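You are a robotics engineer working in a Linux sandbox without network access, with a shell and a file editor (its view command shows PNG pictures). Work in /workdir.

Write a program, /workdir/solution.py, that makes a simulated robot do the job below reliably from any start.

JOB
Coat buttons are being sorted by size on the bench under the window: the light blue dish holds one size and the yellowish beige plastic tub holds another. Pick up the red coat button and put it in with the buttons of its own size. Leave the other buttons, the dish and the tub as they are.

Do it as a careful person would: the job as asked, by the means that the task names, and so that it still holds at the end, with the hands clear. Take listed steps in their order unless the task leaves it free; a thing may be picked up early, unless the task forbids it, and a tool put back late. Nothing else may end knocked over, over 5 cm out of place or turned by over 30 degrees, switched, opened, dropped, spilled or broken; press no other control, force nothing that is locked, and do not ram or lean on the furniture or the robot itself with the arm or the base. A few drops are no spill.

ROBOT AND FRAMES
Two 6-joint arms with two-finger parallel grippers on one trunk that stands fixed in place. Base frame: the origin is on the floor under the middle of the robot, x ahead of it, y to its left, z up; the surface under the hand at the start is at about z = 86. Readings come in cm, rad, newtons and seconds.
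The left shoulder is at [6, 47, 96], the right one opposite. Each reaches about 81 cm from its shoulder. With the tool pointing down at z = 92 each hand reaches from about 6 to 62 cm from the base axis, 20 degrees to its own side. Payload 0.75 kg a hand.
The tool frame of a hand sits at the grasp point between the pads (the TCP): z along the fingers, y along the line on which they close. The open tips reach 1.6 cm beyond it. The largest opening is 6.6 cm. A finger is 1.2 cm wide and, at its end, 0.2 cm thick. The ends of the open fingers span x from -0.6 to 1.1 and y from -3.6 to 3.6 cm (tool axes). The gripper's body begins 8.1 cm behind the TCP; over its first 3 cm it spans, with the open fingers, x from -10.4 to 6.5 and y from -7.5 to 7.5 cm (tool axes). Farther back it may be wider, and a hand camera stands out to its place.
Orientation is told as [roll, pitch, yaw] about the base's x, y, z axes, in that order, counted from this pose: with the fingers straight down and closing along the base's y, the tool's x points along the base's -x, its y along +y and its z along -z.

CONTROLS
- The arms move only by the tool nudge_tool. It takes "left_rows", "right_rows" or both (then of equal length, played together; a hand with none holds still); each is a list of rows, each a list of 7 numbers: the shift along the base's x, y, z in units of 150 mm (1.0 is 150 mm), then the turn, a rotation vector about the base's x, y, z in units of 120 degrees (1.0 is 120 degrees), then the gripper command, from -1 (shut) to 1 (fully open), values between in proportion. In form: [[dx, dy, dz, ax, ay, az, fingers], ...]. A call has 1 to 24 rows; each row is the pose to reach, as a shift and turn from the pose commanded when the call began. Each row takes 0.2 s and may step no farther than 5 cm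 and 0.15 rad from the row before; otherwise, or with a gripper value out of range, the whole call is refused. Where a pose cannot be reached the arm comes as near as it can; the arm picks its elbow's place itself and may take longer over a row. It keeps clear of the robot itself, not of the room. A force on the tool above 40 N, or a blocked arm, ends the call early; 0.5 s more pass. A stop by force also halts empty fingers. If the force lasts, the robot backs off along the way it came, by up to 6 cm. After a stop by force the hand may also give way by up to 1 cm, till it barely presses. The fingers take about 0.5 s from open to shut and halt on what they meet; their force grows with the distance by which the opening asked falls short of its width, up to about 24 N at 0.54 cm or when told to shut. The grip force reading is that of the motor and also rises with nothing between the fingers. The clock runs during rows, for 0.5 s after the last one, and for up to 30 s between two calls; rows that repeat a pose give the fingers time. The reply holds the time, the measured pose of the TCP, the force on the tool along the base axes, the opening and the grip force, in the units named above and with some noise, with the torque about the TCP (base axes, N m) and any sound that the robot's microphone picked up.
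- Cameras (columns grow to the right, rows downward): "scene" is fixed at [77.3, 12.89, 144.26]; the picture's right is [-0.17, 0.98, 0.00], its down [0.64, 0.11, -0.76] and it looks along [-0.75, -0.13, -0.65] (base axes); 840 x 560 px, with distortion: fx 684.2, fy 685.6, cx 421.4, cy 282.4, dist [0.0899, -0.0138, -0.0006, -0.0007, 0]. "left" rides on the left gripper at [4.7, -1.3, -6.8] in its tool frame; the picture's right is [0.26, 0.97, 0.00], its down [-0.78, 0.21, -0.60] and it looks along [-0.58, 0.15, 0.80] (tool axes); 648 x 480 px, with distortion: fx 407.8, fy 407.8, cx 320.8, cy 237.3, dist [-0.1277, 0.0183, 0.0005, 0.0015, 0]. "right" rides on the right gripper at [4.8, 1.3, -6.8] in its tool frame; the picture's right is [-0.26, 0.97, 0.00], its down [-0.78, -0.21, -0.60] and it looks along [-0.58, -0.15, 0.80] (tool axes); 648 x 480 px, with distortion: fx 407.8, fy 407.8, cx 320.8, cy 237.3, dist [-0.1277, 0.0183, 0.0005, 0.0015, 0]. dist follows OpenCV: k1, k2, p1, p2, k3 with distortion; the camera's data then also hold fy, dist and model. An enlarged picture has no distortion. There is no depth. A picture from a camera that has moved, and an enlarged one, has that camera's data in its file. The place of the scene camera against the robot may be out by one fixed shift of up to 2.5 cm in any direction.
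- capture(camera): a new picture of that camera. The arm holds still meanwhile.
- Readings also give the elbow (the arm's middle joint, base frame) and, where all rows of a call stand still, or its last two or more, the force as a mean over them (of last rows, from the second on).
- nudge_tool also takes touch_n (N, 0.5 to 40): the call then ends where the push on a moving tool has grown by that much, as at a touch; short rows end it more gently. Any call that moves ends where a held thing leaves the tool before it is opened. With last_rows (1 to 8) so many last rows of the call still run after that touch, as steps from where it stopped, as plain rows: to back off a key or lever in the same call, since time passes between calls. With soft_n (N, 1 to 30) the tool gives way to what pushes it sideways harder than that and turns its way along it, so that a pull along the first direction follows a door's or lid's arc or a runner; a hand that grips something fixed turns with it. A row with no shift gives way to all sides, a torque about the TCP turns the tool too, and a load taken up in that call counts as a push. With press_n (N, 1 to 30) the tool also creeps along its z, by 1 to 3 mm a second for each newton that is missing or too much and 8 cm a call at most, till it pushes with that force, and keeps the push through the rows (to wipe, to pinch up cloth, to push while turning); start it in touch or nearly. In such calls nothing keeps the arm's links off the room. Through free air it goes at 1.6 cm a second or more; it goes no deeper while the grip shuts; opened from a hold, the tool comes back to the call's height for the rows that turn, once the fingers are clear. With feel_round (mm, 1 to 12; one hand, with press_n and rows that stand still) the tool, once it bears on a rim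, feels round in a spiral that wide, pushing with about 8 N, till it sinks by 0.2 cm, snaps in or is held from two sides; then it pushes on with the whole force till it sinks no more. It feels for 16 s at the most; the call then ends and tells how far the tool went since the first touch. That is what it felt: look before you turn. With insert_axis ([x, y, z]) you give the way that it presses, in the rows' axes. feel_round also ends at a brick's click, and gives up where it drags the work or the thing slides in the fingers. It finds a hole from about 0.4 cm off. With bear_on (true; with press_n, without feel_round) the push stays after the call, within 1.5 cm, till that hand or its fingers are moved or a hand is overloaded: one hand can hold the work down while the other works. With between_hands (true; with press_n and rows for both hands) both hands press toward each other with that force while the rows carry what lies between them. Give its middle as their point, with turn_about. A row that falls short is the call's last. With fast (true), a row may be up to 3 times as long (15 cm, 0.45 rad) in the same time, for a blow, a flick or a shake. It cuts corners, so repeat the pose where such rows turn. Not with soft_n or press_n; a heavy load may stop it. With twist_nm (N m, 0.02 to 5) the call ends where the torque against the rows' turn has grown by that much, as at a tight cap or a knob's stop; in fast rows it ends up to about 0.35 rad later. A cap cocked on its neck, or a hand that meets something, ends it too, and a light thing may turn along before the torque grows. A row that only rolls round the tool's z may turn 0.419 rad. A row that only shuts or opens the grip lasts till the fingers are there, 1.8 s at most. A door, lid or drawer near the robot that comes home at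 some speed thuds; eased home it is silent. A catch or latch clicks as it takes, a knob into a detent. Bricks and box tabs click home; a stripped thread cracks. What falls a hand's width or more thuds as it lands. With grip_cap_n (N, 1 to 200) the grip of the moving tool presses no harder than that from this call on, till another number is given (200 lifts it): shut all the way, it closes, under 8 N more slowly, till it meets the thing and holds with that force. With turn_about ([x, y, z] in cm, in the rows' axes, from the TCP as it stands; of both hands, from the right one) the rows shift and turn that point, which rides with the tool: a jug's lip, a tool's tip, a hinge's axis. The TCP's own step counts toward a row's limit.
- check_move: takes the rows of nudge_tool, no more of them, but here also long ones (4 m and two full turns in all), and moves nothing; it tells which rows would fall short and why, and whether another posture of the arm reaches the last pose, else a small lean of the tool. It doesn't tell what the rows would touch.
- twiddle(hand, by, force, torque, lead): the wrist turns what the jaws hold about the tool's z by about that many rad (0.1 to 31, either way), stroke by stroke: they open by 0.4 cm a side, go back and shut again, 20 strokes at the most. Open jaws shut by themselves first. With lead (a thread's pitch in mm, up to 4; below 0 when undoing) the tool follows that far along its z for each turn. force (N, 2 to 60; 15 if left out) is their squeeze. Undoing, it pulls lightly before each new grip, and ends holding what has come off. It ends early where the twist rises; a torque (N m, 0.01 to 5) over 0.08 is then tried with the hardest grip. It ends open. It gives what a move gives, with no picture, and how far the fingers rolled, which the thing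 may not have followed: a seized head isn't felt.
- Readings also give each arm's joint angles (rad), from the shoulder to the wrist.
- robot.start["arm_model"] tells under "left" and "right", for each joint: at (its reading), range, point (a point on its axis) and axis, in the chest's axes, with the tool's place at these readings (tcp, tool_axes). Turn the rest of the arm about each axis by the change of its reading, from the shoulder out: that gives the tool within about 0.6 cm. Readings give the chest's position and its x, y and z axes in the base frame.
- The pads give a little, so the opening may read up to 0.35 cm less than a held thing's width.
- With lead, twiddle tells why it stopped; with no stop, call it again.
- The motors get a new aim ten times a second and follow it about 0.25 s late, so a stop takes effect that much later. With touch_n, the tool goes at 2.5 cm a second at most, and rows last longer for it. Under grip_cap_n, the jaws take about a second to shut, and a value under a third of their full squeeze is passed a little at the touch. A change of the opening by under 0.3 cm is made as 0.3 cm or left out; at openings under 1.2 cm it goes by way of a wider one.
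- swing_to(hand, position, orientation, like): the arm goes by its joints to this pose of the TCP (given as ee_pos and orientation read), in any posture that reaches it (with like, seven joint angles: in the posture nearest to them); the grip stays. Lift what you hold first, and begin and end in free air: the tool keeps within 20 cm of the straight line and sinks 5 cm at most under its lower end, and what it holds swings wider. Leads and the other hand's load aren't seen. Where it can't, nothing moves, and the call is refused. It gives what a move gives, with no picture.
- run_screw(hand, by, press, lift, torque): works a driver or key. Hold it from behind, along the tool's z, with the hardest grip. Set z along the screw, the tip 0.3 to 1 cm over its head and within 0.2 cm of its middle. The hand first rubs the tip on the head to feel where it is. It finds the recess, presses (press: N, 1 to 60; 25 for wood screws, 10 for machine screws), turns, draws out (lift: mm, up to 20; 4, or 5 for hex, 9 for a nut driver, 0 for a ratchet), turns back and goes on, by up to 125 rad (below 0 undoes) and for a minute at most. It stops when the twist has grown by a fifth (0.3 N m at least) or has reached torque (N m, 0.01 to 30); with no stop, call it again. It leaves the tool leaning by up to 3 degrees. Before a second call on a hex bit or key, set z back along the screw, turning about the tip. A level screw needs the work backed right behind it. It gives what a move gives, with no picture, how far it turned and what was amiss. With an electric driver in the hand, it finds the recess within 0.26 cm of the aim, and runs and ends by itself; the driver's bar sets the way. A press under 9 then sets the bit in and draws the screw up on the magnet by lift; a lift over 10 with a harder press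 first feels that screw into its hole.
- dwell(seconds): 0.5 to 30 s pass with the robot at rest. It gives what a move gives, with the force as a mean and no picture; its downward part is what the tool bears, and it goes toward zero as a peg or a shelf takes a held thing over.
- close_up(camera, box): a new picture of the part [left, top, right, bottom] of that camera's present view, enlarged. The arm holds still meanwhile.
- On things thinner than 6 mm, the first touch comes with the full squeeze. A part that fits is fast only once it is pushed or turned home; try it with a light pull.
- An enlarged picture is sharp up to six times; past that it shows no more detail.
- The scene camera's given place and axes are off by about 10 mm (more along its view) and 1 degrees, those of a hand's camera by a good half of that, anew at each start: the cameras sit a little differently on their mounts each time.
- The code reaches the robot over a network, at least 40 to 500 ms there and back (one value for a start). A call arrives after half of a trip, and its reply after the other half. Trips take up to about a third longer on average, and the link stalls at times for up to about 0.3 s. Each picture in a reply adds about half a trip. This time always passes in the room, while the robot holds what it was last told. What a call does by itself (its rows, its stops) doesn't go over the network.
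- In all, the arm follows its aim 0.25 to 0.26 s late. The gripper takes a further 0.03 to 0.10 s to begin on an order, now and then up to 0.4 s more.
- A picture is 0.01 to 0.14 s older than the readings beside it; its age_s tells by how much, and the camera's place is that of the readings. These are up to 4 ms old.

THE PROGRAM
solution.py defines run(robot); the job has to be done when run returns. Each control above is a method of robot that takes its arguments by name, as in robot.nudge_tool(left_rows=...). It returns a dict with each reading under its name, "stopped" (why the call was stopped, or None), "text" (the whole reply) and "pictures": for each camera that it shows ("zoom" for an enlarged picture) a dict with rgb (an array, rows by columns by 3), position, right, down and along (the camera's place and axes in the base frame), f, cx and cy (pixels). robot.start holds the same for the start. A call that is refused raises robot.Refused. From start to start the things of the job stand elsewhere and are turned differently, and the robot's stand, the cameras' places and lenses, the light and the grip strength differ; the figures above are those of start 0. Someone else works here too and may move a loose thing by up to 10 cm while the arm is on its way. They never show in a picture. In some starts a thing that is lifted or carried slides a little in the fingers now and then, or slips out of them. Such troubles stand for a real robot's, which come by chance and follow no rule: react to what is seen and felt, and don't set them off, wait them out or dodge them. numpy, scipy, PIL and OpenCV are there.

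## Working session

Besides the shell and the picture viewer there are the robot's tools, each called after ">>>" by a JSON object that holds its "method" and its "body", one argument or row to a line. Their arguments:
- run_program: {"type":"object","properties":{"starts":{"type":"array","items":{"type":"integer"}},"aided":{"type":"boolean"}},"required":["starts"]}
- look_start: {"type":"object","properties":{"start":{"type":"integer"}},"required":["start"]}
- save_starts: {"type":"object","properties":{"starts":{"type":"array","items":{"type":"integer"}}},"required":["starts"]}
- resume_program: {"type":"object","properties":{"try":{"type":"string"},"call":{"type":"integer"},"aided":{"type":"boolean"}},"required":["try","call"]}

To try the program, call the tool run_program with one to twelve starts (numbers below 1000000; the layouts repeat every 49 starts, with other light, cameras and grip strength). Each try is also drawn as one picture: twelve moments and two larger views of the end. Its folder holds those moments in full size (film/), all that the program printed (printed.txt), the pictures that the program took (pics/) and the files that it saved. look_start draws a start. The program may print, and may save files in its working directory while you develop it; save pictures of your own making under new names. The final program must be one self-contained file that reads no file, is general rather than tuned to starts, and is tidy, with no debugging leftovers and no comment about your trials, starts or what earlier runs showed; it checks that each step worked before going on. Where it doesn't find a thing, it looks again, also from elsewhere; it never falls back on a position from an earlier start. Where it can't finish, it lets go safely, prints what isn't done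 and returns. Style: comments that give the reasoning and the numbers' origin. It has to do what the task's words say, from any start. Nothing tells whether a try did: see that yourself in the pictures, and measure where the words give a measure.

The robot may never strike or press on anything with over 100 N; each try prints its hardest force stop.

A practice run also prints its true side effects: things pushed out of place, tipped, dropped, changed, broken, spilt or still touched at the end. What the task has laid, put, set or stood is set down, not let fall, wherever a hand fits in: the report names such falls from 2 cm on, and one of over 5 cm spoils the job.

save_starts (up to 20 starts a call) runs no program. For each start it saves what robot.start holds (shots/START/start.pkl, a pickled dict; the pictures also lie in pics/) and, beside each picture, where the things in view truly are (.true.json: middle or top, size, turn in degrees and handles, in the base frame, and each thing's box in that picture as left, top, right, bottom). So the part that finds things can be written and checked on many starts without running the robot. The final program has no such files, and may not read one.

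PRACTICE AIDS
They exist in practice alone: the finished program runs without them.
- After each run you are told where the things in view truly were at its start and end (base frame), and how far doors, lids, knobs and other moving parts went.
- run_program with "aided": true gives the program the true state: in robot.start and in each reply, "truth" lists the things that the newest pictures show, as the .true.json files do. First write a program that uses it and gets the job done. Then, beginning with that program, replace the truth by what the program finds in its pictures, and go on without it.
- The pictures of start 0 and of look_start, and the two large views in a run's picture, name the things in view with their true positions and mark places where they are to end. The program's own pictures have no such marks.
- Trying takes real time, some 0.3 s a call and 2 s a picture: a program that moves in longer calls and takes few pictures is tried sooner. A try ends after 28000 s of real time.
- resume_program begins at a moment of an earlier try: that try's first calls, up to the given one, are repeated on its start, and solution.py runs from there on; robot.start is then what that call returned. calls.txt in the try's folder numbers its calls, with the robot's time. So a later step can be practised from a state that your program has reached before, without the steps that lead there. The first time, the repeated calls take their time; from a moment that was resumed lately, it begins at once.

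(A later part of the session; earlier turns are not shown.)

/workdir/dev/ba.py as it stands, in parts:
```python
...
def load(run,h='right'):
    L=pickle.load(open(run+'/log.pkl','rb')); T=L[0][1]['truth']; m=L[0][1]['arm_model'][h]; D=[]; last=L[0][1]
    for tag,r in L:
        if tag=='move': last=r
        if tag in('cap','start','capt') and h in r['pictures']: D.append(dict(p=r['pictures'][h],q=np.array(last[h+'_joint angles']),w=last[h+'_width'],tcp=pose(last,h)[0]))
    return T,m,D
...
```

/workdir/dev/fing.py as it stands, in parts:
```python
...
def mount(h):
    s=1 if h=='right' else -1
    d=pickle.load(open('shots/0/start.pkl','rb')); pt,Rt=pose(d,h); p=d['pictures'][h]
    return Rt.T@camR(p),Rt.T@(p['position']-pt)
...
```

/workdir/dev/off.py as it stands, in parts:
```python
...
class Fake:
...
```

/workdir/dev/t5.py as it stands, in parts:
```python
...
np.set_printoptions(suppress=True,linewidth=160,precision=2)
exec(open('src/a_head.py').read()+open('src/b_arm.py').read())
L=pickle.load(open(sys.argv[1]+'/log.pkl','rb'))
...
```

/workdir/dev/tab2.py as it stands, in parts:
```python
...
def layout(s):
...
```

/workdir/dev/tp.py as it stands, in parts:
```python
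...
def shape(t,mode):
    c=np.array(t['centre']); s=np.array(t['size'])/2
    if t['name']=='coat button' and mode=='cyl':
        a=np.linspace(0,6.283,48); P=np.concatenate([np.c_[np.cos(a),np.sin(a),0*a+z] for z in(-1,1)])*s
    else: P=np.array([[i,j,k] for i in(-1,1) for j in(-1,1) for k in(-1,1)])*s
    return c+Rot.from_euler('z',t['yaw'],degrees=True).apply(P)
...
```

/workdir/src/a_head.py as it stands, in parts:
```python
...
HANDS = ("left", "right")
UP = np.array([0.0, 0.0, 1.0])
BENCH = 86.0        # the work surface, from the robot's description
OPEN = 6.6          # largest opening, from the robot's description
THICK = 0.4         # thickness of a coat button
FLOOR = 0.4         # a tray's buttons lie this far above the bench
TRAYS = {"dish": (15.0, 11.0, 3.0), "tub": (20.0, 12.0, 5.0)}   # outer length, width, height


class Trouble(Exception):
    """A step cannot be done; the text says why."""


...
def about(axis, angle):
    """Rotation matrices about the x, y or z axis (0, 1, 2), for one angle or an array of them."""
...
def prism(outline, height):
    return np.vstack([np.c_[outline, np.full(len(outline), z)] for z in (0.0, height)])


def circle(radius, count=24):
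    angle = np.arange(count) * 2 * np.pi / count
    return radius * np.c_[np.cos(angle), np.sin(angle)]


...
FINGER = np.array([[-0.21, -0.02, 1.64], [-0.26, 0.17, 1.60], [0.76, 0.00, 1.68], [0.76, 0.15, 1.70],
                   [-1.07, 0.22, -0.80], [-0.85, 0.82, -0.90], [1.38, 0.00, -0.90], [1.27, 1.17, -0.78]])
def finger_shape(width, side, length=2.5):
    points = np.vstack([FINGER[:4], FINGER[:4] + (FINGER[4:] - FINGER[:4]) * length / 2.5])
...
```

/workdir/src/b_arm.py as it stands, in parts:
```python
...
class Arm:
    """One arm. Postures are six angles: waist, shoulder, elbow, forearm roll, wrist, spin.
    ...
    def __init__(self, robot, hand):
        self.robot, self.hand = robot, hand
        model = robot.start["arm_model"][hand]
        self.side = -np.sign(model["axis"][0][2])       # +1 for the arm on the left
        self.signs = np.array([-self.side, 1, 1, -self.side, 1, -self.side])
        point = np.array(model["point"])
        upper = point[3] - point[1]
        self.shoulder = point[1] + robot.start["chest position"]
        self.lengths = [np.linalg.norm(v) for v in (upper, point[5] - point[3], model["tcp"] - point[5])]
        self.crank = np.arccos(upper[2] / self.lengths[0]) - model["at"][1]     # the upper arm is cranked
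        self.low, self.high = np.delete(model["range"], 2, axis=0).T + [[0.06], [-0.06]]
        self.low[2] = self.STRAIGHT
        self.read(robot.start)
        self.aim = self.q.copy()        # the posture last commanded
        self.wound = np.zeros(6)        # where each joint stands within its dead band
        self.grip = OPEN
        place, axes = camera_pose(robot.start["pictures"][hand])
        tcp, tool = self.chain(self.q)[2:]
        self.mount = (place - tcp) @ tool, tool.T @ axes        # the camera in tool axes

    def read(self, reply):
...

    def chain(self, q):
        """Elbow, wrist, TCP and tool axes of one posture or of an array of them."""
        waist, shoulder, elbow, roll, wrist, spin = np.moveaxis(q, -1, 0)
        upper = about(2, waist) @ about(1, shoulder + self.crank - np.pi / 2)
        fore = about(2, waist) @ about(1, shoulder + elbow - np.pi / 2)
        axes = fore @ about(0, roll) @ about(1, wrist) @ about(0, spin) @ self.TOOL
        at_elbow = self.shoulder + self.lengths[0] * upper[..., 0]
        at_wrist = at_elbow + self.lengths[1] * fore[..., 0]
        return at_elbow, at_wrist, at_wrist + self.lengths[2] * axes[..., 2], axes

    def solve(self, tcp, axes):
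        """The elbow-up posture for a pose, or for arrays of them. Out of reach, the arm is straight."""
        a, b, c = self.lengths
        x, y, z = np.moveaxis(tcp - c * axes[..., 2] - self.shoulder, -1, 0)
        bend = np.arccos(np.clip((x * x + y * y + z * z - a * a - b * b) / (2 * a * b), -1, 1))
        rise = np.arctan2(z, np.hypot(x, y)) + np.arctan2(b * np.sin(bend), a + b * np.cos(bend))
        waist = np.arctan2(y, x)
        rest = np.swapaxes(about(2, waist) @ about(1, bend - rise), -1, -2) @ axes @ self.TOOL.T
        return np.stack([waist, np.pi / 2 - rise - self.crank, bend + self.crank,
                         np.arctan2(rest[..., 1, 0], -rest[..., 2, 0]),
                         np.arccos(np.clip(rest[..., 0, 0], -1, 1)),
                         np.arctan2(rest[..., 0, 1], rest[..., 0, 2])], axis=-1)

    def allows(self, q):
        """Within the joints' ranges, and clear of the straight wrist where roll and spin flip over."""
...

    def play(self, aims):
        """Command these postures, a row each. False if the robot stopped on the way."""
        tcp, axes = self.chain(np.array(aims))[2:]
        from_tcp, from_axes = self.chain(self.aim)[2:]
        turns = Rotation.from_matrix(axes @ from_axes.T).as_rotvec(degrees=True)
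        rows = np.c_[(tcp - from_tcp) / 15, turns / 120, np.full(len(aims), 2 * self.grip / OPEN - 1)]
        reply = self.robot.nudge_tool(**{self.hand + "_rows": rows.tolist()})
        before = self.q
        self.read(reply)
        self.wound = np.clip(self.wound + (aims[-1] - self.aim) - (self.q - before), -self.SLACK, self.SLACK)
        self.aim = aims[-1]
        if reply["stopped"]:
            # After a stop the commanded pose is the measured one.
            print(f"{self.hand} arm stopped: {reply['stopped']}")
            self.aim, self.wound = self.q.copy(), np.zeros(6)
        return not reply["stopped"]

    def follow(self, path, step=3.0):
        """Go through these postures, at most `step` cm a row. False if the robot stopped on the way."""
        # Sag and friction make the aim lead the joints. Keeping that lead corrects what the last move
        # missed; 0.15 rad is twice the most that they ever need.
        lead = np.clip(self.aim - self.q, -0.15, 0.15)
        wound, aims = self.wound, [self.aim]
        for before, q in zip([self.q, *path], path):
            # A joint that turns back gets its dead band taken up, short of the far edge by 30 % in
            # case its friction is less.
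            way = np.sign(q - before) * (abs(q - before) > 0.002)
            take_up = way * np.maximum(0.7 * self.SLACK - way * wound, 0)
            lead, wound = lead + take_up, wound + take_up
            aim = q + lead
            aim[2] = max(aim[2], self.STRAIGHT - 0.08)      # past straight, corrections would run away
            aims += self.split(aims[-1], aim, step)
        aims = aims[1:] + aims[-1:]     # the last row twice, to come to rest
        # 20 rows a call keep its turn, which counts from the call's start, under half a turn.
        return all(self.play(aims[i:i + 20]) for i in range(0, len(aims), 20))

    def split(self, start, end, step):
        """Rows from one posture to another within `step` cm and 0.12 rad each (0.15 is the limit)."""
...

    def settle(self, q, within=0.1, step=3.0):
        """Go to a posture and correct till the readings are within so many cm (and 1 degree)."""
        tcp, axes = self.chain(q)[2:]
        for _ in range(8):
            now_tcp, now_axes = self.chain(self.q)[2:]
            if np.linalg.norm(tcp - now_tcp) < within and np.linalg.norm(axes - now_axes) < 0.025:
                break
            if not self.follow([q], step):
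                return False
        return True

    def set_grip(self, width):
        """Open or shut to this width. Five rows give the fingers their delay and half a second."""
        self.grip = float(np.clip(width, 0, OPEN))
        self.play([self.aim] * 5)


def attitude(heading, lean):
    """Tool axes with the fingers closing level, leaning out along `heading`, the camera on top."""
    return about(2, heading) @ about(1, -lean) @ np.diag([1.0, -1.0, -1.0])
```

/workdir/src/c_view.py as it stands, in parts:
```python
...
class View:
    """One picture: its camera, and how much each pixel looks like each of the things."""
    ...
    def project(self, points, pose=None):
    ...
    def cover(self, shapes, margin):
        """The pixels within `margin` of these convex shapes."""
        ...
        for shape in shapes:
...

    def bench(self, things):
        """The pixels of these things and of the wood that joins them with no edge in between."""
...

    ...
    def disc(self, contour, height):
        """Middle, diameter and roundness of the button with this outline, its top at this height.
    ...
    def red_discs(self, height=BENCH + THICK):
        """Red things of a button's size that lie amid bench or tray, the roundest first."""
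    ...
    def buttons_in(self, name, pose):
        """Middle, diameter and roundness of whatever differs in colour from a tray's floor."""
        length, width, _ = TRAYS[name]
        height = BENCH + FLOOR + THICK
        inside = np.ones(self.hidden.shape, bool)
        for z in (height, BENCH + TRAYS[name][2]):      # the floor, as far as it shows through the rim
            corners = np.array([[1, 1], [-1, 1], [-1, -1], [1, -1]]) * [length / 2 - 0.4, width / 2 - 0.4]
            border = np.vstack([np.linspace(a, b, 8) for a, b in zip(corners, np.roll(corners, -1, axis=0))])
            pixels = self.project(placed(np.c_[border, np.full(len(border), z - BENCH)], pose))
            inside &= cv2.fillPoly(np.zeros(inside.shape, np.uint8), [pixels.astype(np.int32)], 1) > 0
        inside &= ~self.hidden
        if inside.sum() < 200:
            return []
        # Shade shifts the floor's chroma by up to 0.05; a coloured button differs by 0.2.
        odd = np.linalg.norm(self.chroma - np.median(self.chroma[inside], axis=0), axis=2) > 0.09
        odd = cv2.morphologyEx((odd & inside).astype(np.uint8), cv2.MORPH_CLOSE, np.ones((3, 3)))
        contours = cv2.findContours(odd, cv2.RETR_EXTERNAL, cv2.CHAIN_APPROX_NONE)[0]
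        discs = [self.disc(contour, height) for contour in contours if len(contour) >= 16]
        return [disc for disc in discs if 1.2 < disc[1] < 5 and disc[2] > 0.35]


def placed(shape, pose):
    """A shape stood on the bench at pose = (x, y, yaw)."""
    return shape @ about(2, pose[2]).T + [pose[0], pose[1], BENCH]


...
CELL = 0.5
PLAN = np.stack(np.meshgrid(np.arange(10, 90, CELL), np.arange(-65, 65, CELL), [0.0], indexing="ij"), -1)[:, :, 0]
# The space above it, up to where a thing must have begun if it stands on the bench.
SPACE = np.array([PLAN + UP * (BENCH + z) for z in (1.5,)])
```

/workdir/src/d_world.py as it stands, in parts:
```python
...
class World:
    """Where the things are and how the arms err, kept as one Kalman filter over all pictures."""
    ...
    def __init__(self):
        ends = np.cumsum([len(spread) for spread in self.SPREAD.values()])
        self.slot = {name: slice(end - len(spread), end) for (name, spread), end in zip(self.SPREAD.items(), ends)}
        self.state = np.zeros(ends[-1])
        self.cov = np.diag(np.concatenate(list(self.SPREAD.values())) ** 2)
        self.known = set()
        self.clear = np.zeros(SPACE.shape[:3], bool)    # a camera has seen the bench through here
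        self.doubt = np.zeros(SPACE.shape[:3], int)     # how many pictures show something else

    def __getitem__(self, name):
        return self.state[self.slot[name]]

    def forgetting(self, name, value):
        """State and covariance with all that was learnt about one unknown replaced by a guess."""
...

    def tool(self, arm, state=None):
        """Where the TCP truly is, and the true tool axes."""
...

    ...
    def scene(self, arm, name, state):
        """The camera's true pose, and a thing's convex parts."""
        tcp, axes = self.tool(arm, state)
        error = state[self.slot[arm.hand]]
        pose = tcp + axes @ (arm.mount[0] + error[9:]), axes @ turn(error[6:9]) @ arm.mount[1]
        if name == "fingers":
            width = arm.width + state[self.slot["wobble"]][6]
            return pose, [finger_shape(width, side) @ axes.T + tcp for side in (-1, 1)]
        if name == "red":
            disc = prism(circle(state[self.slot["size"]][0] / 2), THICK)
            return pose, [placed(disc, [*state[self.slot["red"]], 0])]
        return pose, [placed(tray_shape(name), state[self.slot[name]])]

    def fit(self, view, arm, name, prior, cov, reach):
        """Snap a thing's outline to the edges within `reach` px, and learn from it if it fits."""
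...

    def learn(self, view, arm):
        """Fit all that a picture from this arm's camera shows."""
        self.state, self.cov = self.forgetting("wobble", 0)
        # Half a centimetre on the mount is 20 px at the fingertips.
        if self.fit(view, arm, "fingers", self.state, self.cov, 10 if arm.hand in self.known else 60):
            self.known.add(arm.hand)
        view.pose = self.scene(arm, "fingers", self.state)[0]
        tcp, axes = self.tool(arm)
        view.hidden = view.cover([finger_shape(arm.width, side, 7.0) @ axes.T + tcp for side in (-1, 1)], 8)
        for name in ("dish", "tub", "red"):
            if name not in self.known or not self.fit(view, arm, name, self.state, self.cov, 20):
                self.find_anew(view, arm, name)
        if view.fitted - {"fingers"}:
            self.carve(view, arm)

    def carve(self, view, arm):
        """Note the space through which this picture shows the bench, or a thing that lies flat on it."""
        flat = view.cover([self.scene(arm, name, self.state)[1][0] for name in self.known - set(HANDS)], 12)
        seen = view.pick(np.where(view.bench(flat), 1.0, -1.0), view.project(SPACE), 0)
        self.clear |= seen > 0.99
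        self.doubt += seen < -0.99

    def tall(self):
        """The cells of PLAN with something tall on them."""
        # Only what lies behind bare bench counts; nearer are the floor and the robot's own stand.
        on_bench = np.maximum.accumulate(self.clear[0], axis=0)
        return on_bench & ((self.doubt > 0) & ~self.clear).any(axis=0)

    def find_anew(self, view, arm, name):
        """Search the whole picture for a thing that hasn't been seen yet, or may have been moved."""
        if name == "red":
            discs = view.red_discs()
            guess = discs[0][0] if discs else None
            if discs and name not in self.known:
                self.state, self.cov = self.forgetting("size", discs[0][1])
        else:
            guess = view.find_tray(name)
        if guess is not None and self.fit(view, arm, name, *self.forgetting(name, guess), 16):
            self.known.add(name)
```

View /workdir/dev/m1.png

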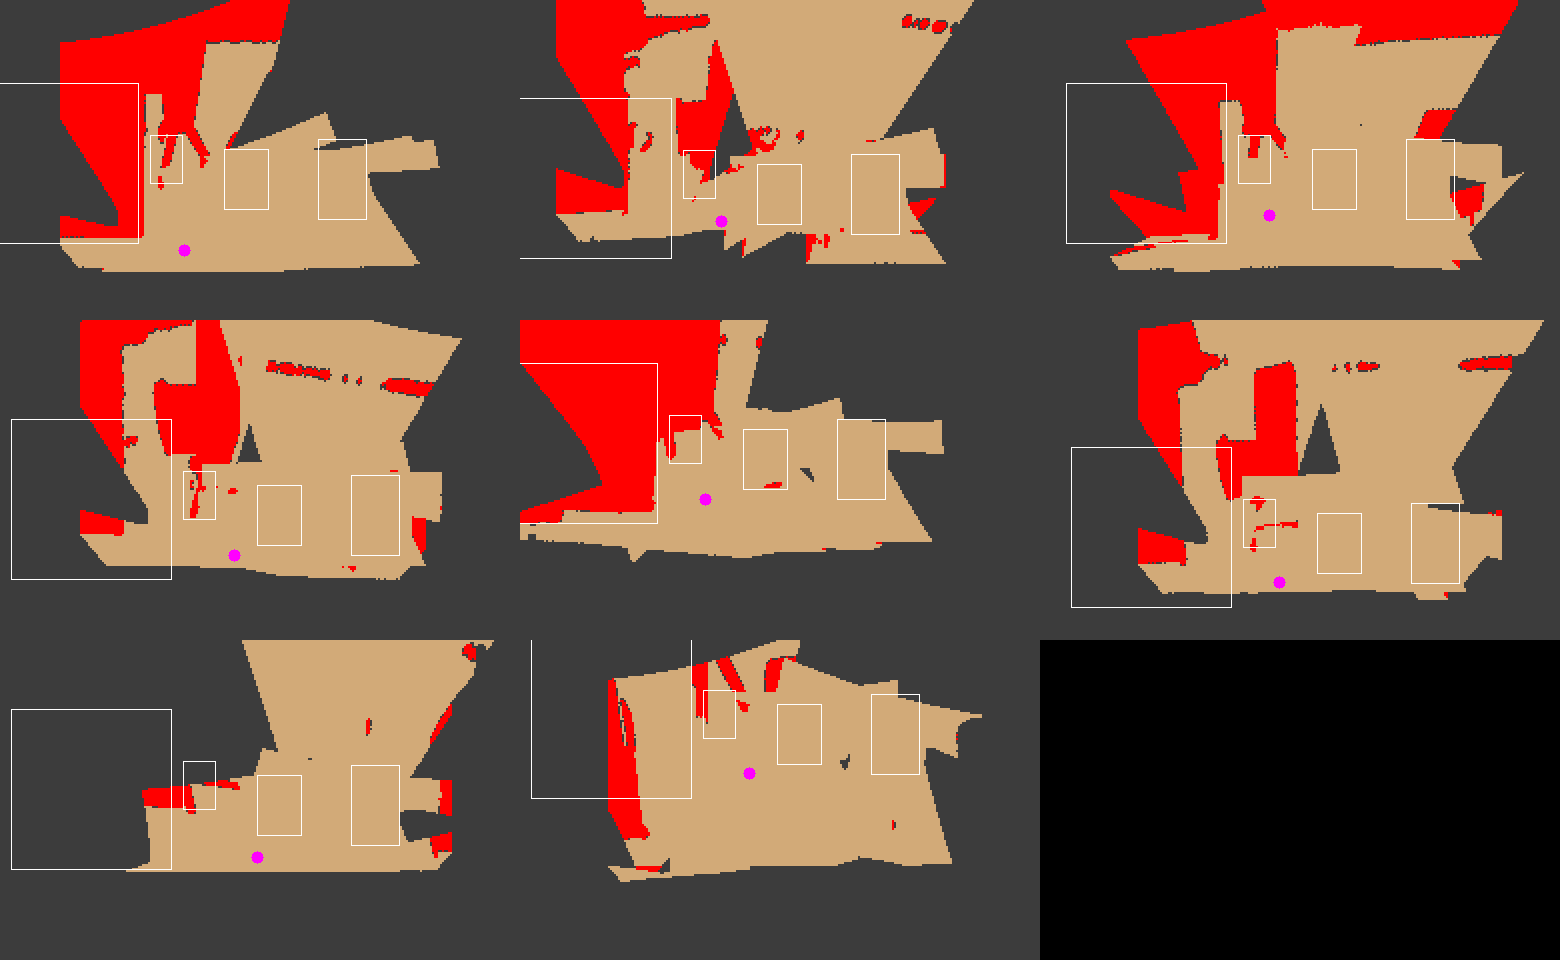

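```bash
cd /workdir; python3 - <<'E'
s=open('src/a_head.py').read()
s=s.replace('''class Trouble(Exception):
    """A step cannot be done; the text says why."""
''','''class Setback(Exception):
    """A step did not work, but may at another attempt."""


class Impasse(Exception):
    """The job cannot be done."""
''')
s+='''# Midway between the fingers' corners that touch the bench first when the hand leans outward.
TIP = FINGER[0] * [1, 0, 1]
# The near face of the gripper's body and its far face 3 cm behind, from the robot's description.
BODY = np.array(list(itertools.product(np.linspace(-10.4, 6.5, 6), np.linspace(-7.5, 7.5, 5), [-8.1, -11.1])))


'''
open('src/a_head.py','w').write(s)

s=open('src/b_arm.py').read()
s=s.replace('''Out of reach, the arm is straight."""''','''Out of reach, it falls short."""''')
s=s.replace('''        rise = np.arctan2(z''','''        bend = np.maximum(bend, self.STRAIGHT - self.crank)
        rise = np.arctan2(z''')
s=s.replace("        self.low[2] = self.STRAIGHT\n","        self.low[2] = self.STRAIGHT + 0.06\n")
s=s.replace("+ [[0.06], [-0.06]]","+ [[0.1], [-0.1]]")
old=s[s.index("    def play("):s.index("        tcp, axes = self.chain(np.array(aims))")]
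s=s.replace(old,'''    def play(self, aims):
        """Command these postures, a row each."""
''')
old=s[s.index('''        if reply["stopped"]:'''):s.index("        # Sag and friction")]
s=s.replace(old,'''        if reply["stopped"]:
            self.aim, self.wound = self.q.copy(), np.zeros(6)       # a stop makes the measured pose the aim
            raise Setback(f"the {self.hand} arm stopped: {reply['stopped']}")

    def follow(self, path, step=3.0):
        """Go through these postures, at most `step` cm a row."""
''')
s=s.replace('''        return all(self.play(aims[i:i + 20]) for i in range(0, len(aims), 20))
''','''        for first in range(0, len(aims), 20):
            self.play(aims[first:first + 20])
''')
old=s[s.index("    def settle("):s.index("    def set_grip")]
s=s.replace(old,'''    def settle(self, q, within):
        """Correct toward a posture till the readings are within so many cm, and 1 degree."""
        tcp, axes = self.chain(q)[2:]
        for _ in range(6):
            now_tcp, now_axes = self.chain(self.q)[2:]
            if np.linalg.norm(tcp - now_tcp) < within and np.linalg.norm(axes - now_axes) < 0.025:
                return
            self.follow([q])

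''')
s=s[:s.index("def attitude")]
s+='''# A stance is (x, y, z, heading, lean): the fingers close level, with their TIP at x, y, z, and lean out
# along the heading with the camera on top. These functions take one stance or an array of them.

def tool_pose(stance):
    axes = about(2, stance[..., 3]) @ about(1, -stance[..., 4]) @ np.diag([1.0, -1.0, -1.0])
    return stance[..., :3] - axes @ TIP, axes


def raised(stance, height):
    """The stance drawn back upward: nearly along the fingers, which keeps a stretched arm in reach."""
    heading, lean = stance[..., 3], stance[..., 4]
    back, none = 0.75 * np.tan(lean), np.zeros_like(lean)
    return stance + height * np.stack([-back * np.cos(heading), -back * np.sin(heading), none + 1, none, none], -1)


'''
open('src/b_arm.py','w').write(s)

s=open('src/c_view.py').read()
s=s[:s.index("# The space above it")].rstrip()+"\n\n\n"
old=s[s.index("        discs = [self.disc(contour, height) for"):s.index("def placed")]
s=s.replace(old,'''        within = ndimage.binary_erosion(inside, iterations=2)       # a button cut off would measure small
        discs = [self.disc(contour, height) for contour in contours
                 if len(contour) >= 16 and within[contour[:, 0, 1], contour[:, 0, 0]].all()]
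        return [disc for disc in discs if 1.2 < disc[1] < 5 and disc[2] > 0.7]


''')
open('src/c_view.py','w').write(s)

s=open('src/d_world.py').read()
old=s[s.index("        self.clear = "):s.index("    def __getitem__")]
s=s.replace(old,'''        self.others = {name: [] for name in TRAYS}      # each tray's buttons: middle in its axes, diameter
        self.bare = np.zeros(PLAN.shape[:2])            # the pictures' votes for bare bench, less those against

''')
old=s[s.index("    def learn("):s.index("    def find_anew")]
s=s.replace(old,'''    def learn(self, view, arm):
        """Fit all that a picture from this arm's camera shows."""
        self.state, self.cov = self.forgetting("wobble", 0)
        self.fit_fingers(view, arm)
        view.pose = self.scene(arm, "fingers", self.state)[0]
        tcp, axes = self.tool(arm)
        in_hand = [finger_shape(arm.width, side, 7.0) @ axes.T + tcp for side in (-1, 1)]
        if arm.holding:
            in_hand.append(prism(circle(self["size"][0] / 2 + 0.5), THICK) + tcp + axes @ TIP)
        view.hidden = view.cover(in_hand, 8)
        # The readings may be out by 1.2 cm at the fingertips and 3 degrees farther off.
        reach = max(1.2 / (view.pose[0][2] - BENCH), 0.05) * view.focus[0]
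        for name in [*TRAYS] + ["red"] * (not arm.holding):
            if name not in self.known or not self.fit(view, arm, name, self.state, self.cov, reach):
                self.find_anew(view, arm, name, reach)
        if view.fitted - {"fingers"}:
            # Older votes fade, so that a thing that has been moved comes to show where it is now.
            flat = view.cover([self.scene(arm, name, self.state)[1][0] for name in self.known - set(HANDS)], 12)
            votes = view.pick(np.where(view.bench(flat), 1.0, -1.0), view.project(PLAN + UP * (BENCH + 1)), 0)
            self.bare += votes - 0.2 * abs(votes) * self.bare

    def fit_fingers(self, view, arm):
        # The camera may sit 1.5 cm off on its mount, which is 60 px at the fingertips.
        if self.fit(view, arm, "fingers", self.state, self.cov, 10 if arm.hand in self.known else 60):
            self.known.add(arm.hand)

''')
s=s.replace("def find_anew(self, view, arm, name):","def find_anew(self, view, arm, name, reach):").replace("*self.forgetting(name, guess), 16)","*self.forgetting(name, guess), reach)")
s=s.replace('''            return pose, [placed(disc, [*state[self.slot["red"]], 0])]
''','''            return pose, [disc + [*state[self.slot["red"]], self.level(state[self.slot["red"]])]]
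''')
s=s.rstrip()+'''

    def beyond(self, name, points):
        """How far these points lie outside a tray's outline, in plan; below 0 within it."""
        pose = self[name]
        over = abs((points[..., :2] - pose[:2]) @ about(2, pose[2])[:2, :2]) - np.divide(TRAYS[name][:2], 2)
        return np.linalg.norm(np.maximum(over, 0), axis=-1) + np.minimum(over.max(axis=-1), 0)

    def tray_at(self, point):
        return next((name for name in TRAYS if name in self.known and self.beyond(name, point) < 0), None)

    def level(self, point):
        """The height of what a button would lie on at this place."""
        return BENCH + (FLOOR if self.tray_at(point) else 0)

    def low_room(self, points):
        """The distance from these points to the nearest wall of a tray, or button in one."""
        room = np.full(points.shape[:-1], np.inf)
        above = points[..., 2] - BENCH
        for name in self.known & set(TRAYS):
            aside = abs(self.beyond(name, points) + WALL / 2) - WALL / 2
            room = np.minimum(room, np.hypot(np.maximum(aside, 0), np.maximum(above - TRAYS[name][2], 0)))
            for middle, diameter in self.others[name]:
                aside = np.linalg.norm(points[..., :2] - placed(middle, self[name])[:2], axis=-1) - diameter / 2
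                room = np.minimum(room, np.hypot(np.maximum(aside, 0), np.maximum(above - FLOOR - THICK, 0)))
        return room

    def tall_room(self, points):
        """The distance in plan from these points to whatever else stands on the bench, however high."""
        # Only what lies behind bare bench stands on it; nearer are the floor and the robot's own stand.
        taken = ndimage.binary_opening((self.bare < 0) & np.maximum.accumulate(self.bare > 0.5), np.ones((2, 2)))
        return distance_to(taken, points)


def distance_to(cells, points):
    """The distance in plan from points to the nearest of these cells of PLAN."""
    field = ndimage.distance_transform_edt(~cells) * CELL if cells.any() else np.full(cells.shape, 99.0)
    index = np.moveaxis((points[..., :2] - PLAN[0, 0, :2]) / CELL, -1, 0)
    return ndimage.map_coordinates(field, index, order=1, mode="nearest")


'''
open('src/d_world.py','w').write(s)
s=open('src/a_head.py').read()
s=s.replace("TRAYS = {","WALL = 0.3          # thickness of a tray's wall\nTRAYS = {")
open('src/a_head.py','w').write(s)
s=open('src/b_arm.py').read()
s=s.replace('''    def chain(self''','''    @property
    def holding(self):
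        """Told to shut, but kept apart by more than any slack in the fingers."""
        return self.grip == 0 and self.width > 1.0

    def chain(self''',1)
open('src/b_arm.py','w').write(s)
E
cat > src/e_plan.py <<'E'
# ---------------------------------------------------------------------------------------------
# Choosing stances

def stances_at(arm, points, leans):
    """All headings and these leans at these points, and how little each is liked.

    A heading straight out from the shoulder would put the spin at the end of its range. Turned 0.3 rad
    toward straight ahead, the hand trails back to the bench's front edge, where nothing stands.
    """
    offsets = np.r_[-0.8:-0.1:0.15, 0.2:1.2:0.1]
    index, offset, lean = (grid.ravel() for grid in np.meshgrid(np.arange(len(points)), offsets, leans))
    out = points[index] - arm.shoulder
    stances = np.c_[points[index], np.arctan2(out[:, 1], out[:, 0]) + arm.side * offset, lean]
    return stances, ((offset - 0.3) / 0.3) ** 2, index


def crowding(world, arm, stances, opening, carrying):
    """A penalty for each stance: for what comes near hand and forearm; infinite if out of reach."""
    tcp, axes = tool_pose(stances)
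    q = world.posture(arm, tcp, axes)
    able = arm.allows(q)
    if arm.holding:
        able &= q[:, 5] * arm.q[5] > 0      # the spin's other end is a whole turn of the hand away
    tcp, axes, (elbow, wrist) = tcp[able], axes[able], arm.chain(q[able])[:2]
    fingers = [finger_shape(opening, side, length)[4:] for side in (-1, 1) for length in (0, 1, 2, 3, 4.5, 6, 8)]
    fingers, body = (tcp[:, None] + shape @ np.swapaxes(axes, 1, 2) for shape in (np.vstack(fingers), BODY))
    if carrying:
        rim = np.c_[circle(world["size"][0] / 2, 8), np.zeros(8)]
        fingers = np.concatenate([fingers, stances[able, None, :3] + rim], axis=1)
    forearm = np.linspace(wrist, elbow, 6, axis=1)
    # Wanted: 1 cm from what has been measured to the millimetre; 7 cm from the foot of a tall thing,
    # which may stand out higher up, and 3 cm more for the thickness of the forearm.
    low = np.minimum(world.low_room(np.concatenate([fingers, body], axis=1)).min(axis=1),
                     body[..., 2].min(axis=1) - BENCH - 0.6)
    tall = np.minimum(world.tall_room(body).min(axis=1), world.tall_room(forearm).min(axis=1) - 3)
    penalty = np.full(len(stances), np.inf)
    penalty[able] = np.where(low > 0.1, (np.maximum(1 - low, 0) / 0.25) ** 2 + (np.maximum(7 - tall, 0) / 1.5) ** 2,
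                             np.inf)
    return penalty


def plan_view(world, arm, point):
    """A stance at travelling height that shows this point on the bench between the fingertips."""
    stances, cost, _ = stances_at(arm, np.array([[*point, BENCH]]), np.radians(np.arange(28, 61, 2)))
    sight = tool_pose(stances)[1] @ (TIP + [0.5, 0, 0] - arm.mount[0])
    stances[:, :3] += sight * (TRAVEL - BENCH) / sight[:, 2:]
    # Looking outward, toward the window, brings glare.
    cost += ((stances[:, 4] - np.radians(28)) / np.radians(10)) ** 2 + crowding(world, arm, stances, OPEN, False)
    return stances[cost.argmin()] if np.isfinite(cost.min()) else None


def plan_contact(world, arm, points, dislike, carrying):
    """The best stance with the fingertips down at one of these points, and its cost (infinite if none)."""
    stances, cost, index = stances_at(arm, points, np.radians(np.arange(16, 42, 2)))
    # The more upright the pads, the more of their edge meets a low rim; only reach calls for more lean.
    cost += dislike[index] + ((stances[:, 4] - np.radians(18)) / np.radians(8)) ** 2
    opening = world["size"][0] + PLAY
    for height, weight in ((0, 1.0), (HOVER, 0.5)):
        open_yet = np.isfinite(cost)
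        cost[open_yet] += weight * crowding(world, arm, raised(stances[open_yet], height), opening, carrying)
    return stances[cost.argmin()], cost.min()


def plan_pick(world, arm):
    return plan_contact(world, arm, np.array([[*world["red"], world.level(world["red"])]]), np.zeros(1), False)


def plan_place(world, arm, tray):
    """Where to lay the button in a tray: on free floor, as near the middle as reach allows."""
    spots = np.array(list(itertools.product(np.arange(-5, 6), np.arange(-3, 4), [FLOOR])))
    return plan_contact(world, arm, placed(spots, world[tray]), (spots[:, :2] ** 2).sum(axis=1) / 4, True)


def plan_handover(world, arm, other):
    """Where to lay the button on open bench, in easy reach of the other arm."""
    spots = PLAN[::4, ::4].reshape(-1, 3) + UP * BENCH
    room = np.min([distance_to(world.bare <= 0, spots)] + [world.beyond(name, spots) for name in world.known & set(TRAYS)],
                  axis=0)
    way = np.linalg.norm(spots[:, :2] - world["red"], axis=1)
    # At 66 cm from its shoulder an arm needs no more than the lean it likes best.
    dislike = (np.maximum(np.linalg.norm((spots - other.shoulder)[:, :2], axis=1) - 66, 0) ** 2
               + np.maximum(7 - room, 0) ** 2 + way / 5)
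    best = np.argsort(np.where(room > 3.5, dislike, np.inf))[:20]
    return plan_contact(world, arm, spots[best], np.where(room > 3.5, dislike, np.inf)[best], True)


E
cat > src/f_job.py <<'E'
# ---------------------------------------------------------------------------------------------
# The job

class Job:
    # Points to look at in a search: views about 40 cm wide that tile the bench, from the middle outward.
    SEARCH = [(48, -12), (64, -10), (46, 8), (32, -12), (62, 10), (58, -32), (38, -32), (30, 10)]

    def __init__(self, robot):
        self.robot, self.world = robot, World()
        self.arms = {hand: Arm(robot, hand) for hand in HANDS}
        self.arm = self.arms["right"]       # the one at work
        for hand, arm in self.arms.items():
            self.world.fit_fingers(View(robot.start["pictures"][hand]), arm)

    @property
    def other(self):
        return next(arm for arm in self.arms.values() if arm is not self.arm)

    # Moving

    def stance(self):
        tcp, axes = self.world.tool(self.arm)
        return np.r_[tcp + axes @ TIP, np.arctan2(axes[1, 0], axes[0, 0]), np.arcsin(axes[2, 0])]

    def posture(self, stance):
        return self.world.posture(self.arm, *tool_pose(stance))

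    def go(self, stance, within=0.5, step=2.5):
        """Move the fingertips in a straight line, slowly if they hold the button."""
        now = self.stance()
        count = int(np.linalg.norm(stance[:3] - now[:3]) / 5) + 1
        path = self.posture(np.linspace(now, stance, count + 1)[1:])
        self.arm.follow(list(path), min(step, 1.25) if self.arm.holding else step)
        self.arm.settle(path[-1], within)
        if np.linalg.norm(self.stance()[:3] - stance[:3]) > within + 1.5:
            raise Setback("the hand did not get where it was sent")

    def rise(self, height=HOVER):
        now = self.stance()
        if now[2] < BENCH + height - 1:
            self.go(raised(now, BENCH + height - now[2]), within=1.5)

    def travel(self, stance):
        """Swing by the joints to a stance well above the bench."""
        self.rise()
        q = self.posture(stance)
        # A long spin sweeps the housing round, so it is done first, where the hand is known to be free.
        spun = [np.r_[self.arm.q[:5], q[5]]] if abs(q[5] - self.arm.q[5]) > 1 else []
        self.arm.follow(spun + [q])
        self.arm.settle(q, 1.5)

    def fold(self, arm):
        """Lift a hand a little and fold its arm away, over the robot's own stand."""
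        tcp, axes = arm.chain(arm.q)[2:]
        folded = np.array([-1.75 * arm.side, -0.3, 1.7, 0, 1.75, arm.q[5]])
        arm.follow([arm.solve(tcp + [-1.5, 0, 3], axes), folded])

    def touch(self, stance):
        """Lower the fingertips onto what is under them.

        The force readings are mostly friction, so the touch is told by the hand no longer following.
        """
        stalls = 0
        for _ in range(14):
            height = self.stance()[2]
            self.arm.follow([self.posture(np.r_[stance[:2], height - 0.2, stance[3:]])])
            stalls = stalls + 1 if height - self.stance()[2] < 0.08 else 0
            note("touch", self.stance() - stance, stalls)
            # Two steps left undone press with about 5 N; higher up it can only be friction.
            if stalls >= (2 if height < stance[2] + 0.3 else 4):
                return self.stance()[2] - stance[2]
        raise Setback("the fingertips met nothing")

    # Looking

    def look(self):
        view = View(self.robot.capture(camera=self.arm.hand)["pictures"][self.arm.hand])
        self.world.learn(view, self.arm)
        note("look", sorted(view.fitted), self.stance(), self.world["red"], self.world["size"])
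        return view

    def look_at(self, point):
        """A picture of this point from above, or from where the hand is if it can't get there."""
        stance = plan_view(self.world, self.arm, point)
        if stance is not None:
            self.travel(stance)
        return self.look()

    def views_of(self, name):
        """Pictures from right above a thing, wherever it is now: each from elsewhere, while more are wanted."""
        shifts = itertools.cycle([(0, 0), (-4, 3), (4, -3)])
        for point in [None] * (name in self.world.known) + self.SEARCH:
            if point is not None and name not in self.look_at(point).fitted:
                continue
            for shift in itertools.islice(shifts, 3):
                view = self.look_at(self.world[name][:2] + shift)
                if name in view.fitted:
                    yield view

    def find(self, name):
        view = next(self.views_of(name), None)
        if view is None:
            raise Impasse(f"the {'red button' if name == 'red' else name} is nowhere to be seen")
        return view

    def note_buttons(self, tray, view):
        """Keep the buttons that a picture shows in a tray. True if there are any."""
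        pose = self.world[tray]
        found = [(np.r_[(middle - pose[:2]) @ about(2, pose[2])[:2, :2], 0], diameter)
                 for middle, diameter, _ in view.buttons_in(tray, pose)]
        if len(found) >= len(self.world.others[tray]):
            self.world.others[tray] = found
        return bool(found)

    def choose_tray(self):
        """Measure all the buttons, and name the tray that holds the red one's size."""
        for tray in TRAYS:
            any(self.note_buttons(tray, view) for view in self.views_of(tray))
        discs = next(filter(None, (view.red_discs() for view in self.views_of("red"))), None)
        if not discs:
            raise Impasse("the red button is nowhere to be seen")
        size = discs[0][1]
        sizes = {tray: np.median([diameter for _, diameter in found])
                 for tray, found in self.world.others.items() if found}
        print(f"The red button is {size:.1f} cm across;", ", ".join(f"{d:.1f} cm in the {t}" for t, d in sizes.items()))
        misfit = {tray: abs(np.log(diameter / size)) for tray, diameter in sizes.items()}
        tray = min(misfit, key=misfit.get, default=None)
        # A pixel is 3 % of a button. With one tray unseen, the other has to match by itself.
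        if tray is None or misfit[tray] > (0.15 if len(misfit) == 2 else 0.07):
            raise Impasse("no buttons of the red one's size were found")
        return tray

    # Handling

    def choose_arm(self, tray):
        """Put to work the arm that does best at picking up the button and taking it on."""
        def cost(arm):
            # A change of arms and a handover each count like 20 degrees more lean.
            return (plan_pick(self.world, arm)[1] + min(plan_place(self.world, arm, tray)[1], 12)
                    + 3 * (arm is not self.arm))

        costs = {arm: cost(arm) for arm in self.arms.values()}
        note("arms", list(costs.values()))
        best = min(costs, key=costs.get)
        if not np.isfinite(costs[best]):
            raise Impasse("neither hand can get at the red button")
        if best is not self.arm:
            self.fold(self.arm)
            self.arm = best
            # Its errors are learnt from the tray's outline, seen in the middle and then at the side.
            self.look_at(self.world[tray][:2])
            self.find("red")

    def pick(self):
        world, arm = self.world, self.arm
        stance, cost = plan_pick(world, arm)
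        note("pick", stance, cost)
        if not np.isfinite(cost):
            raise Setback("the red button is out of this hand's reach")

        def offset():
            """Look, and tell where the button's middle lies from the fingertips: ahead, and to the left."""
            before = world["red"].copy()
            if "red" not in self.look().fitted or np.linalg.norm(world["red"] - before) > 1.5:
                raise Setback("the red button is no longer where it was")
            stance[:2] = world["red"]
            return (stance - self.stance())[:2] @ about(2, stance[3])[:2, :2]

        self.travel(raised(stance, HOVER))
        offset()
        arm.set_grip(world["size"][0] + PLAY)
        self.go(raised(stance, 5.0))
        offset()
        for _ in range(4):
            self.go(raised(stance, 1.5), within=0.3)
            offset()
            self.go(raised(stance, 0.6), within=0.12, step=0.5)
            height = self.touch(stance)
            ahead, left = offset()
            note("offset", ahead, left, height)
            # The pads' low corners span 1 cm at the rim's height, and the rim has to meet them in the middle.
            if -0.2 < ahead < 0.35 and abs(left) < PLAY / 2 - 0.15 and height < THICK - 0.1:
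                break
        else:
            raise Setback("the fingertips did not come down beside the button")
        arm.set_grip(0)
        note("grip", arm.width)
        # The pads give by up to 0.35 cm.
        if not -0.55 < arm.width - world["size"][0] < 0.4:
            raise Setback("the fingers missed the button")

    def plan_lay(self, tray):
        stance, cost = plan_place(self.world, self.arm, tray)
        if cost > 12 and plan_place(self.world, self.other, tray)[1] < cost:
            stance, cost = plan_handover(self.world, self.arm, self.other)
        note("lay", stance, cost)
        if not np.isfinite(cost):
            raise Impasse(f"neither hand can reach into the {tray}")
        return stance

    def carry(self, stance):
        """Take the button to above this stance, no higher than the rims on the way call for."""
        now = self.stance()
        way = np.linspace(now[:3], stance[:3], 20)
        rims = [TRAYS[name][2] for name in self.world.known & set(TRAYS) if self.world.beyond(name, way).min() < 6]
        height = BENCH + max(rims, default=1.0) + 1.2
        if now[2] < height - 0.3:
            self.go(raised(now, height - now[2]), within=0.3)
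        self.go(raised(stance, height - stance[2]), within=0.4)
        if not self.arm.holding:
            raise Setback("the button slipped out of the fingers")

    def place(self, tray):
        for _ in range(3):
            stance, before = self.plan_lay(tray), self.world[tray].copy()
            self.carry(stance)
            if not self.world.tray_at(stance):
                break
            if tray not in self.look().fitted:
                self.note_buttons(tray, self.find(tray))
            elif np.linalg.norm((self.world[tray] - before) * [1, 1, 5]) < 1.0:
                stance[:2] += (self.world[tray] - before)[:2]
                break
        else:
            raise Setback(f"the {tray} does not stay where it was seen")
        self.go(raised(stance, 0.7), within=0.25, step=0.8)
        if self.touch(stance) > 1.5:
            raise Setback("the button came down on something")
        self.release()

    def release(self):
        self.world["red"][:] = self.stance()[:2]
        self.arm.set_grip(self.arm.width + 0.9)

    def back_off(self):
        """Set down whatever is held, on bare bench, and draw the open hand back."""
        if self.arm.holding:
            stance, cost = plan_handover(self.world, self.arm, self.arm)
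            self.carry(stance)
            self.go(raised(stance, 0.7), within=0.25, step=0.8)
            self.touch(stance)
            self.release()
        self.rise()
        if self.arm.grip < OPEN:
            self.arm.set_grip(OPEN)

    def run(self):
        self.fold(self.other)
        tray = None
        for _ in range(10):
            try:
                self.back_off()
                if tray is None:
                    tray = self.choose_tray()
                else:
                    self.find("red")
                if self.world.tray_at(self.world["red"]) == tray:
                    return print(f"The red button lies in the {tray}.")
                self.choose_arm(tray)
                self.pick()
                self.place(tray)
            except Setback as setback:
                print(f"Trying again: {setback}.")
        raise Impasse("too many attempts failed")


def run(robot):
    job = Job(robot)
    try:
        job.run()
    except (Impasse, Setback, robot.Refused) as reason:
        print(f"Not done: the red button is not with its own size, as {reason}.")
        try:
            job.back_off()
        except (Setback, robot.Refused) as reason:
            print(f"The hand could not draw back: {reason}.")
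E
python3 - <<'E'
s=open('/workdir/src/a_head.py').read()
s=s.replace("TRAYS = {","""PLAY = 1.4          # how much wider than the button the fingers are opened to take it
HOVER = 12.0        # height above the bench from which the fingertips come down in a straight line
TRAVEL = BENCH + 25     # the hands start about this high, clear of what stands on the bench
TRAYS = {""")
open('/workdir/src/a_head.py','w').write(s)
E
cat > dev/logwrap.py <<'E'


# ---- development only: log every call
_run = run
_out = []
def note(*a):
    _out.append(' '.join(np.array2string(np.asarray(x, float), precision=2, suppress_small=True, max_line_width=200) if isinstance(x, (np.ndarray, float)) or (isinstance(x, list) and x and isinstance(x[0], float)) else str(x) for x in a))
_fit = World.fit
def _f(s, v, a, n, *k):
    s.report = None; ok = _fit(s, v, a, n, *k)
    _fits.append(f"{n[:3]}{'+' if ok else '-'}" + ('%d/%.2f/%.0f' % s.report[1:] if s.report else '')); return ok
_fits = []; World.fit = _f
_learn = World.learn
def _l(s, v, a):
    _fits.clear(); _learn(s, v, a); note('   fits', a.hand, ' '.join(_fits))
World.learn = _l
_print = print
def print(*a):
    _print(*a); note('PRINT', *a)
def run(robot):
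    import pickle
    log = [('start', {}, robot.start)]
    class Wrap:
        start = robot.start; Refused = robot.Refused
        def __getattr__(s, name):
            def call(**kw):
                r = getattr(robot, name)(**kw); log.append((name, kw, r))
                if name == 'capture': note('   call', len(log) - 1)
                return r
            return call
    try: _run(Wrap())
    finally:
        pickle.dump(log, open('log.pkl', 'wb')); open('out.txt', 'w').write('\n'.join(_out) + '\n')
E
cat > dev/build.sh <<'E'
cd /workdir; cat src/[a-z]_*.py dev/logwrap.py > solution.py; python3 -c "import ast;ast.parse(open('solution.py').read())"
E
cat > dev/t12.py <<'E'
# planners on the logged surveys
exec(open('dev/off.py').read())
note=print
ims=[]
for r in sorted(glob.glob('runs/00[78]*')):
    L=pickle.load(open(r+'/log.pkl','rb')); s=int(r.split('start')[1]); T=layout(s)
    J=Job(Fake(L[0][2])); W=J.world; arm=J.arm
    for name,kw,rep in L:
        if name=='nudge_tool': arm.read(rep)
        if name=='capture':
            v=View(rep['pictures']['right']); W.learn(v,arm)
            for n in TRAYS:
                if n in v.fitted: J.note_buttons(n,v)
    f=lambda p:'%s %.0f/%.0f c%.1f'%(np.round(p[0][:2]-W['dish'][:2],1),*np.degrees(p[0][3:]),p[1])
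    t=time.time(); print(s,[round(float(d[1]),2) for d in v.red_discs()],{k:[round(float(d),2) for _,d in o] for k,o in W.others.items()})
    for h,a in J.arms.items():
        pv=plan_view(W,a,W['red'])
        print('   ',h,'pick',f(plan_pick(W,a)),'place',f(plan_place(W,a,'dish')),'hand',f(plan_handover(W,a,J.arms['right'])),'view',pv)
    print('   ',round(time.time()-t,1))
E
python3 dev/t12.py
```

```text
12 [2.93] {'dish': [2.91, 3.0], 'tub': [2.07, 2.14]}
    left pick [-17.8  15.4] -24/22 c11.5 place [ 0. -1.] -20/22 c8.1 hand [-16.9   9.3] -34/18 c1.3 view [ 22.05  25.5  111.    -0.42   0.77]
    right pick [-17.8  15.4] 61/30 c2.4 place [0. 0.] 35/22 c0.7 hand [-16.9  11.3] 59/20 c1.0 view [ 26.78  12.8  111.     0.96   0.7 ]
    2.1
25 [2.93] {'dish': [2.84, 3.01], 'tub': [2.1, 2.12]}
    left pick [-6.7 14.9] 4/32 c9.0 place [-0. -1.] -19/28 c7.5 hand [-3.7 10.9] -20/16 c16.2 view [ 32.64  20.04 111.    -0.43   0.66]
    right pick [-6.7 14.9] 36/32 c4.4 place [0. 1.] 2/36 c16.0 hand [-3.7 10.9] 27/28 c9.1 view [ 33.47   8.98 111.     0.73   0.7 ]
    2.1
3 [2.9] {'dish': [2.88, 3.02], 'tub': [2.16, 2.18]}
    left pick [-9.5 15.9] -0/24 c9.1 place [ 0. -1.] -20/30 c6.6 hand [-13.6  11.9] -24/20 c2.7 view [ 25.34  16.2  111.    -0.3    0.94]
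    right pick [-9.5 15.9] 50/24 c1.7 place [0. 0.] 34/22 c0.5 hand [-11.6  13.9] 45/20 c0.7 view [ 36.52   4.89 111.     0.78   0.59]
    2.0
33 [3.0] {'dish': [2.9, 3.01], 'tub': [2.12, 2.14]}
    left pick [-9.7 11.7] -40/18 c2.4 place [-0. -1.] -22/24 c5.1 hand [-8.  10.7] -39/18 c7.1 view [ 30.06  11.25 111.    -0.5    0.66]
    right pick [-9.7 11.7] 46/20 c0.1 place [0. 0.] 32/20 c0.3 hand [-8.  12.7] 34/22 c1.4 view [ 34.71   3.8  111.     0.81   0.49]
    2.1
36 [2.92] {'dish': [2.89, 3.0], 'tub': [2.08, 2.06]}
    left pick [-11.4  16. ] 1/34 c15.9 place [0. 0.] -17/38 c39.0 hand [-19.9   6.8] -25/20 c4.1 view [ 37.36  22.58 111.     0.12   0.84]
    right pick [-11.4  16. ] 105/16 cinf place [0. 0.] 33/40 c49.1 hand [-17.9  -7.2] 35/24 c5.6 view [ 39.58  10.56 111.     0.63   0.91]
    1.1
5 [2.94] {'dish': [2.91, 2.98], 'tub': [2.16, 2.17]}
    left pick [-9.8 15.1] -15/30 c8.5 place [ 0. -1.] -18/26 c8.0 hand [-7.8 10.4] -38/18 c10.5 view [ 21.39  11.39 111.    -0.56   0.7 ]
    right pick [-9.8 15.1] 43/24 c1.5 place [0. 0.] 36/22 c1.0 hand [-5.8 12.4] 32/28 c4.8 view [ 25.27   2.13 111.     0.84   0.56]
    2.1
6 [2.93] {'dish': [2.89, 2.99], 'tub': [2.12, 2.19]}
    left pick [-12.9   5.5] -40/18 c0.0 place [ 0. -1.] -22/28 c6.2 hand [-10.3  11.1] -34/18 c2.9 view [ 37.69   4.06 111.    -0.7    0.49]
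    right pick [-12.9   5.5] 41/18 c0.0 place [0. 0.] 34/22 c0.4 hand [-10.3  13.1] 43/20 c1.7 view [ 37.76  -1.01 111.     0.72   0.49]
    1.8
64 [2.91] {'dish': [2.62, 2.89], 'tub': [2.04, 2.04]}
    left pick [-9.9 12.6] 2/26 c3.6 place [-5. -3.] -90/16 cinf hand [-17.3   6.6] -29/18 c1.9 view [ 55.3   11.26 111.    -0.36   0.63]
    right pick [-9.9 12.6] 92/16 cinf place [-1. -1.] 22/40 c18.4 hand [-17.3   6.6] 30/20 c2.0 view [ 51.91   0.09 111.     0.51   0.8 ]
    0.6
```

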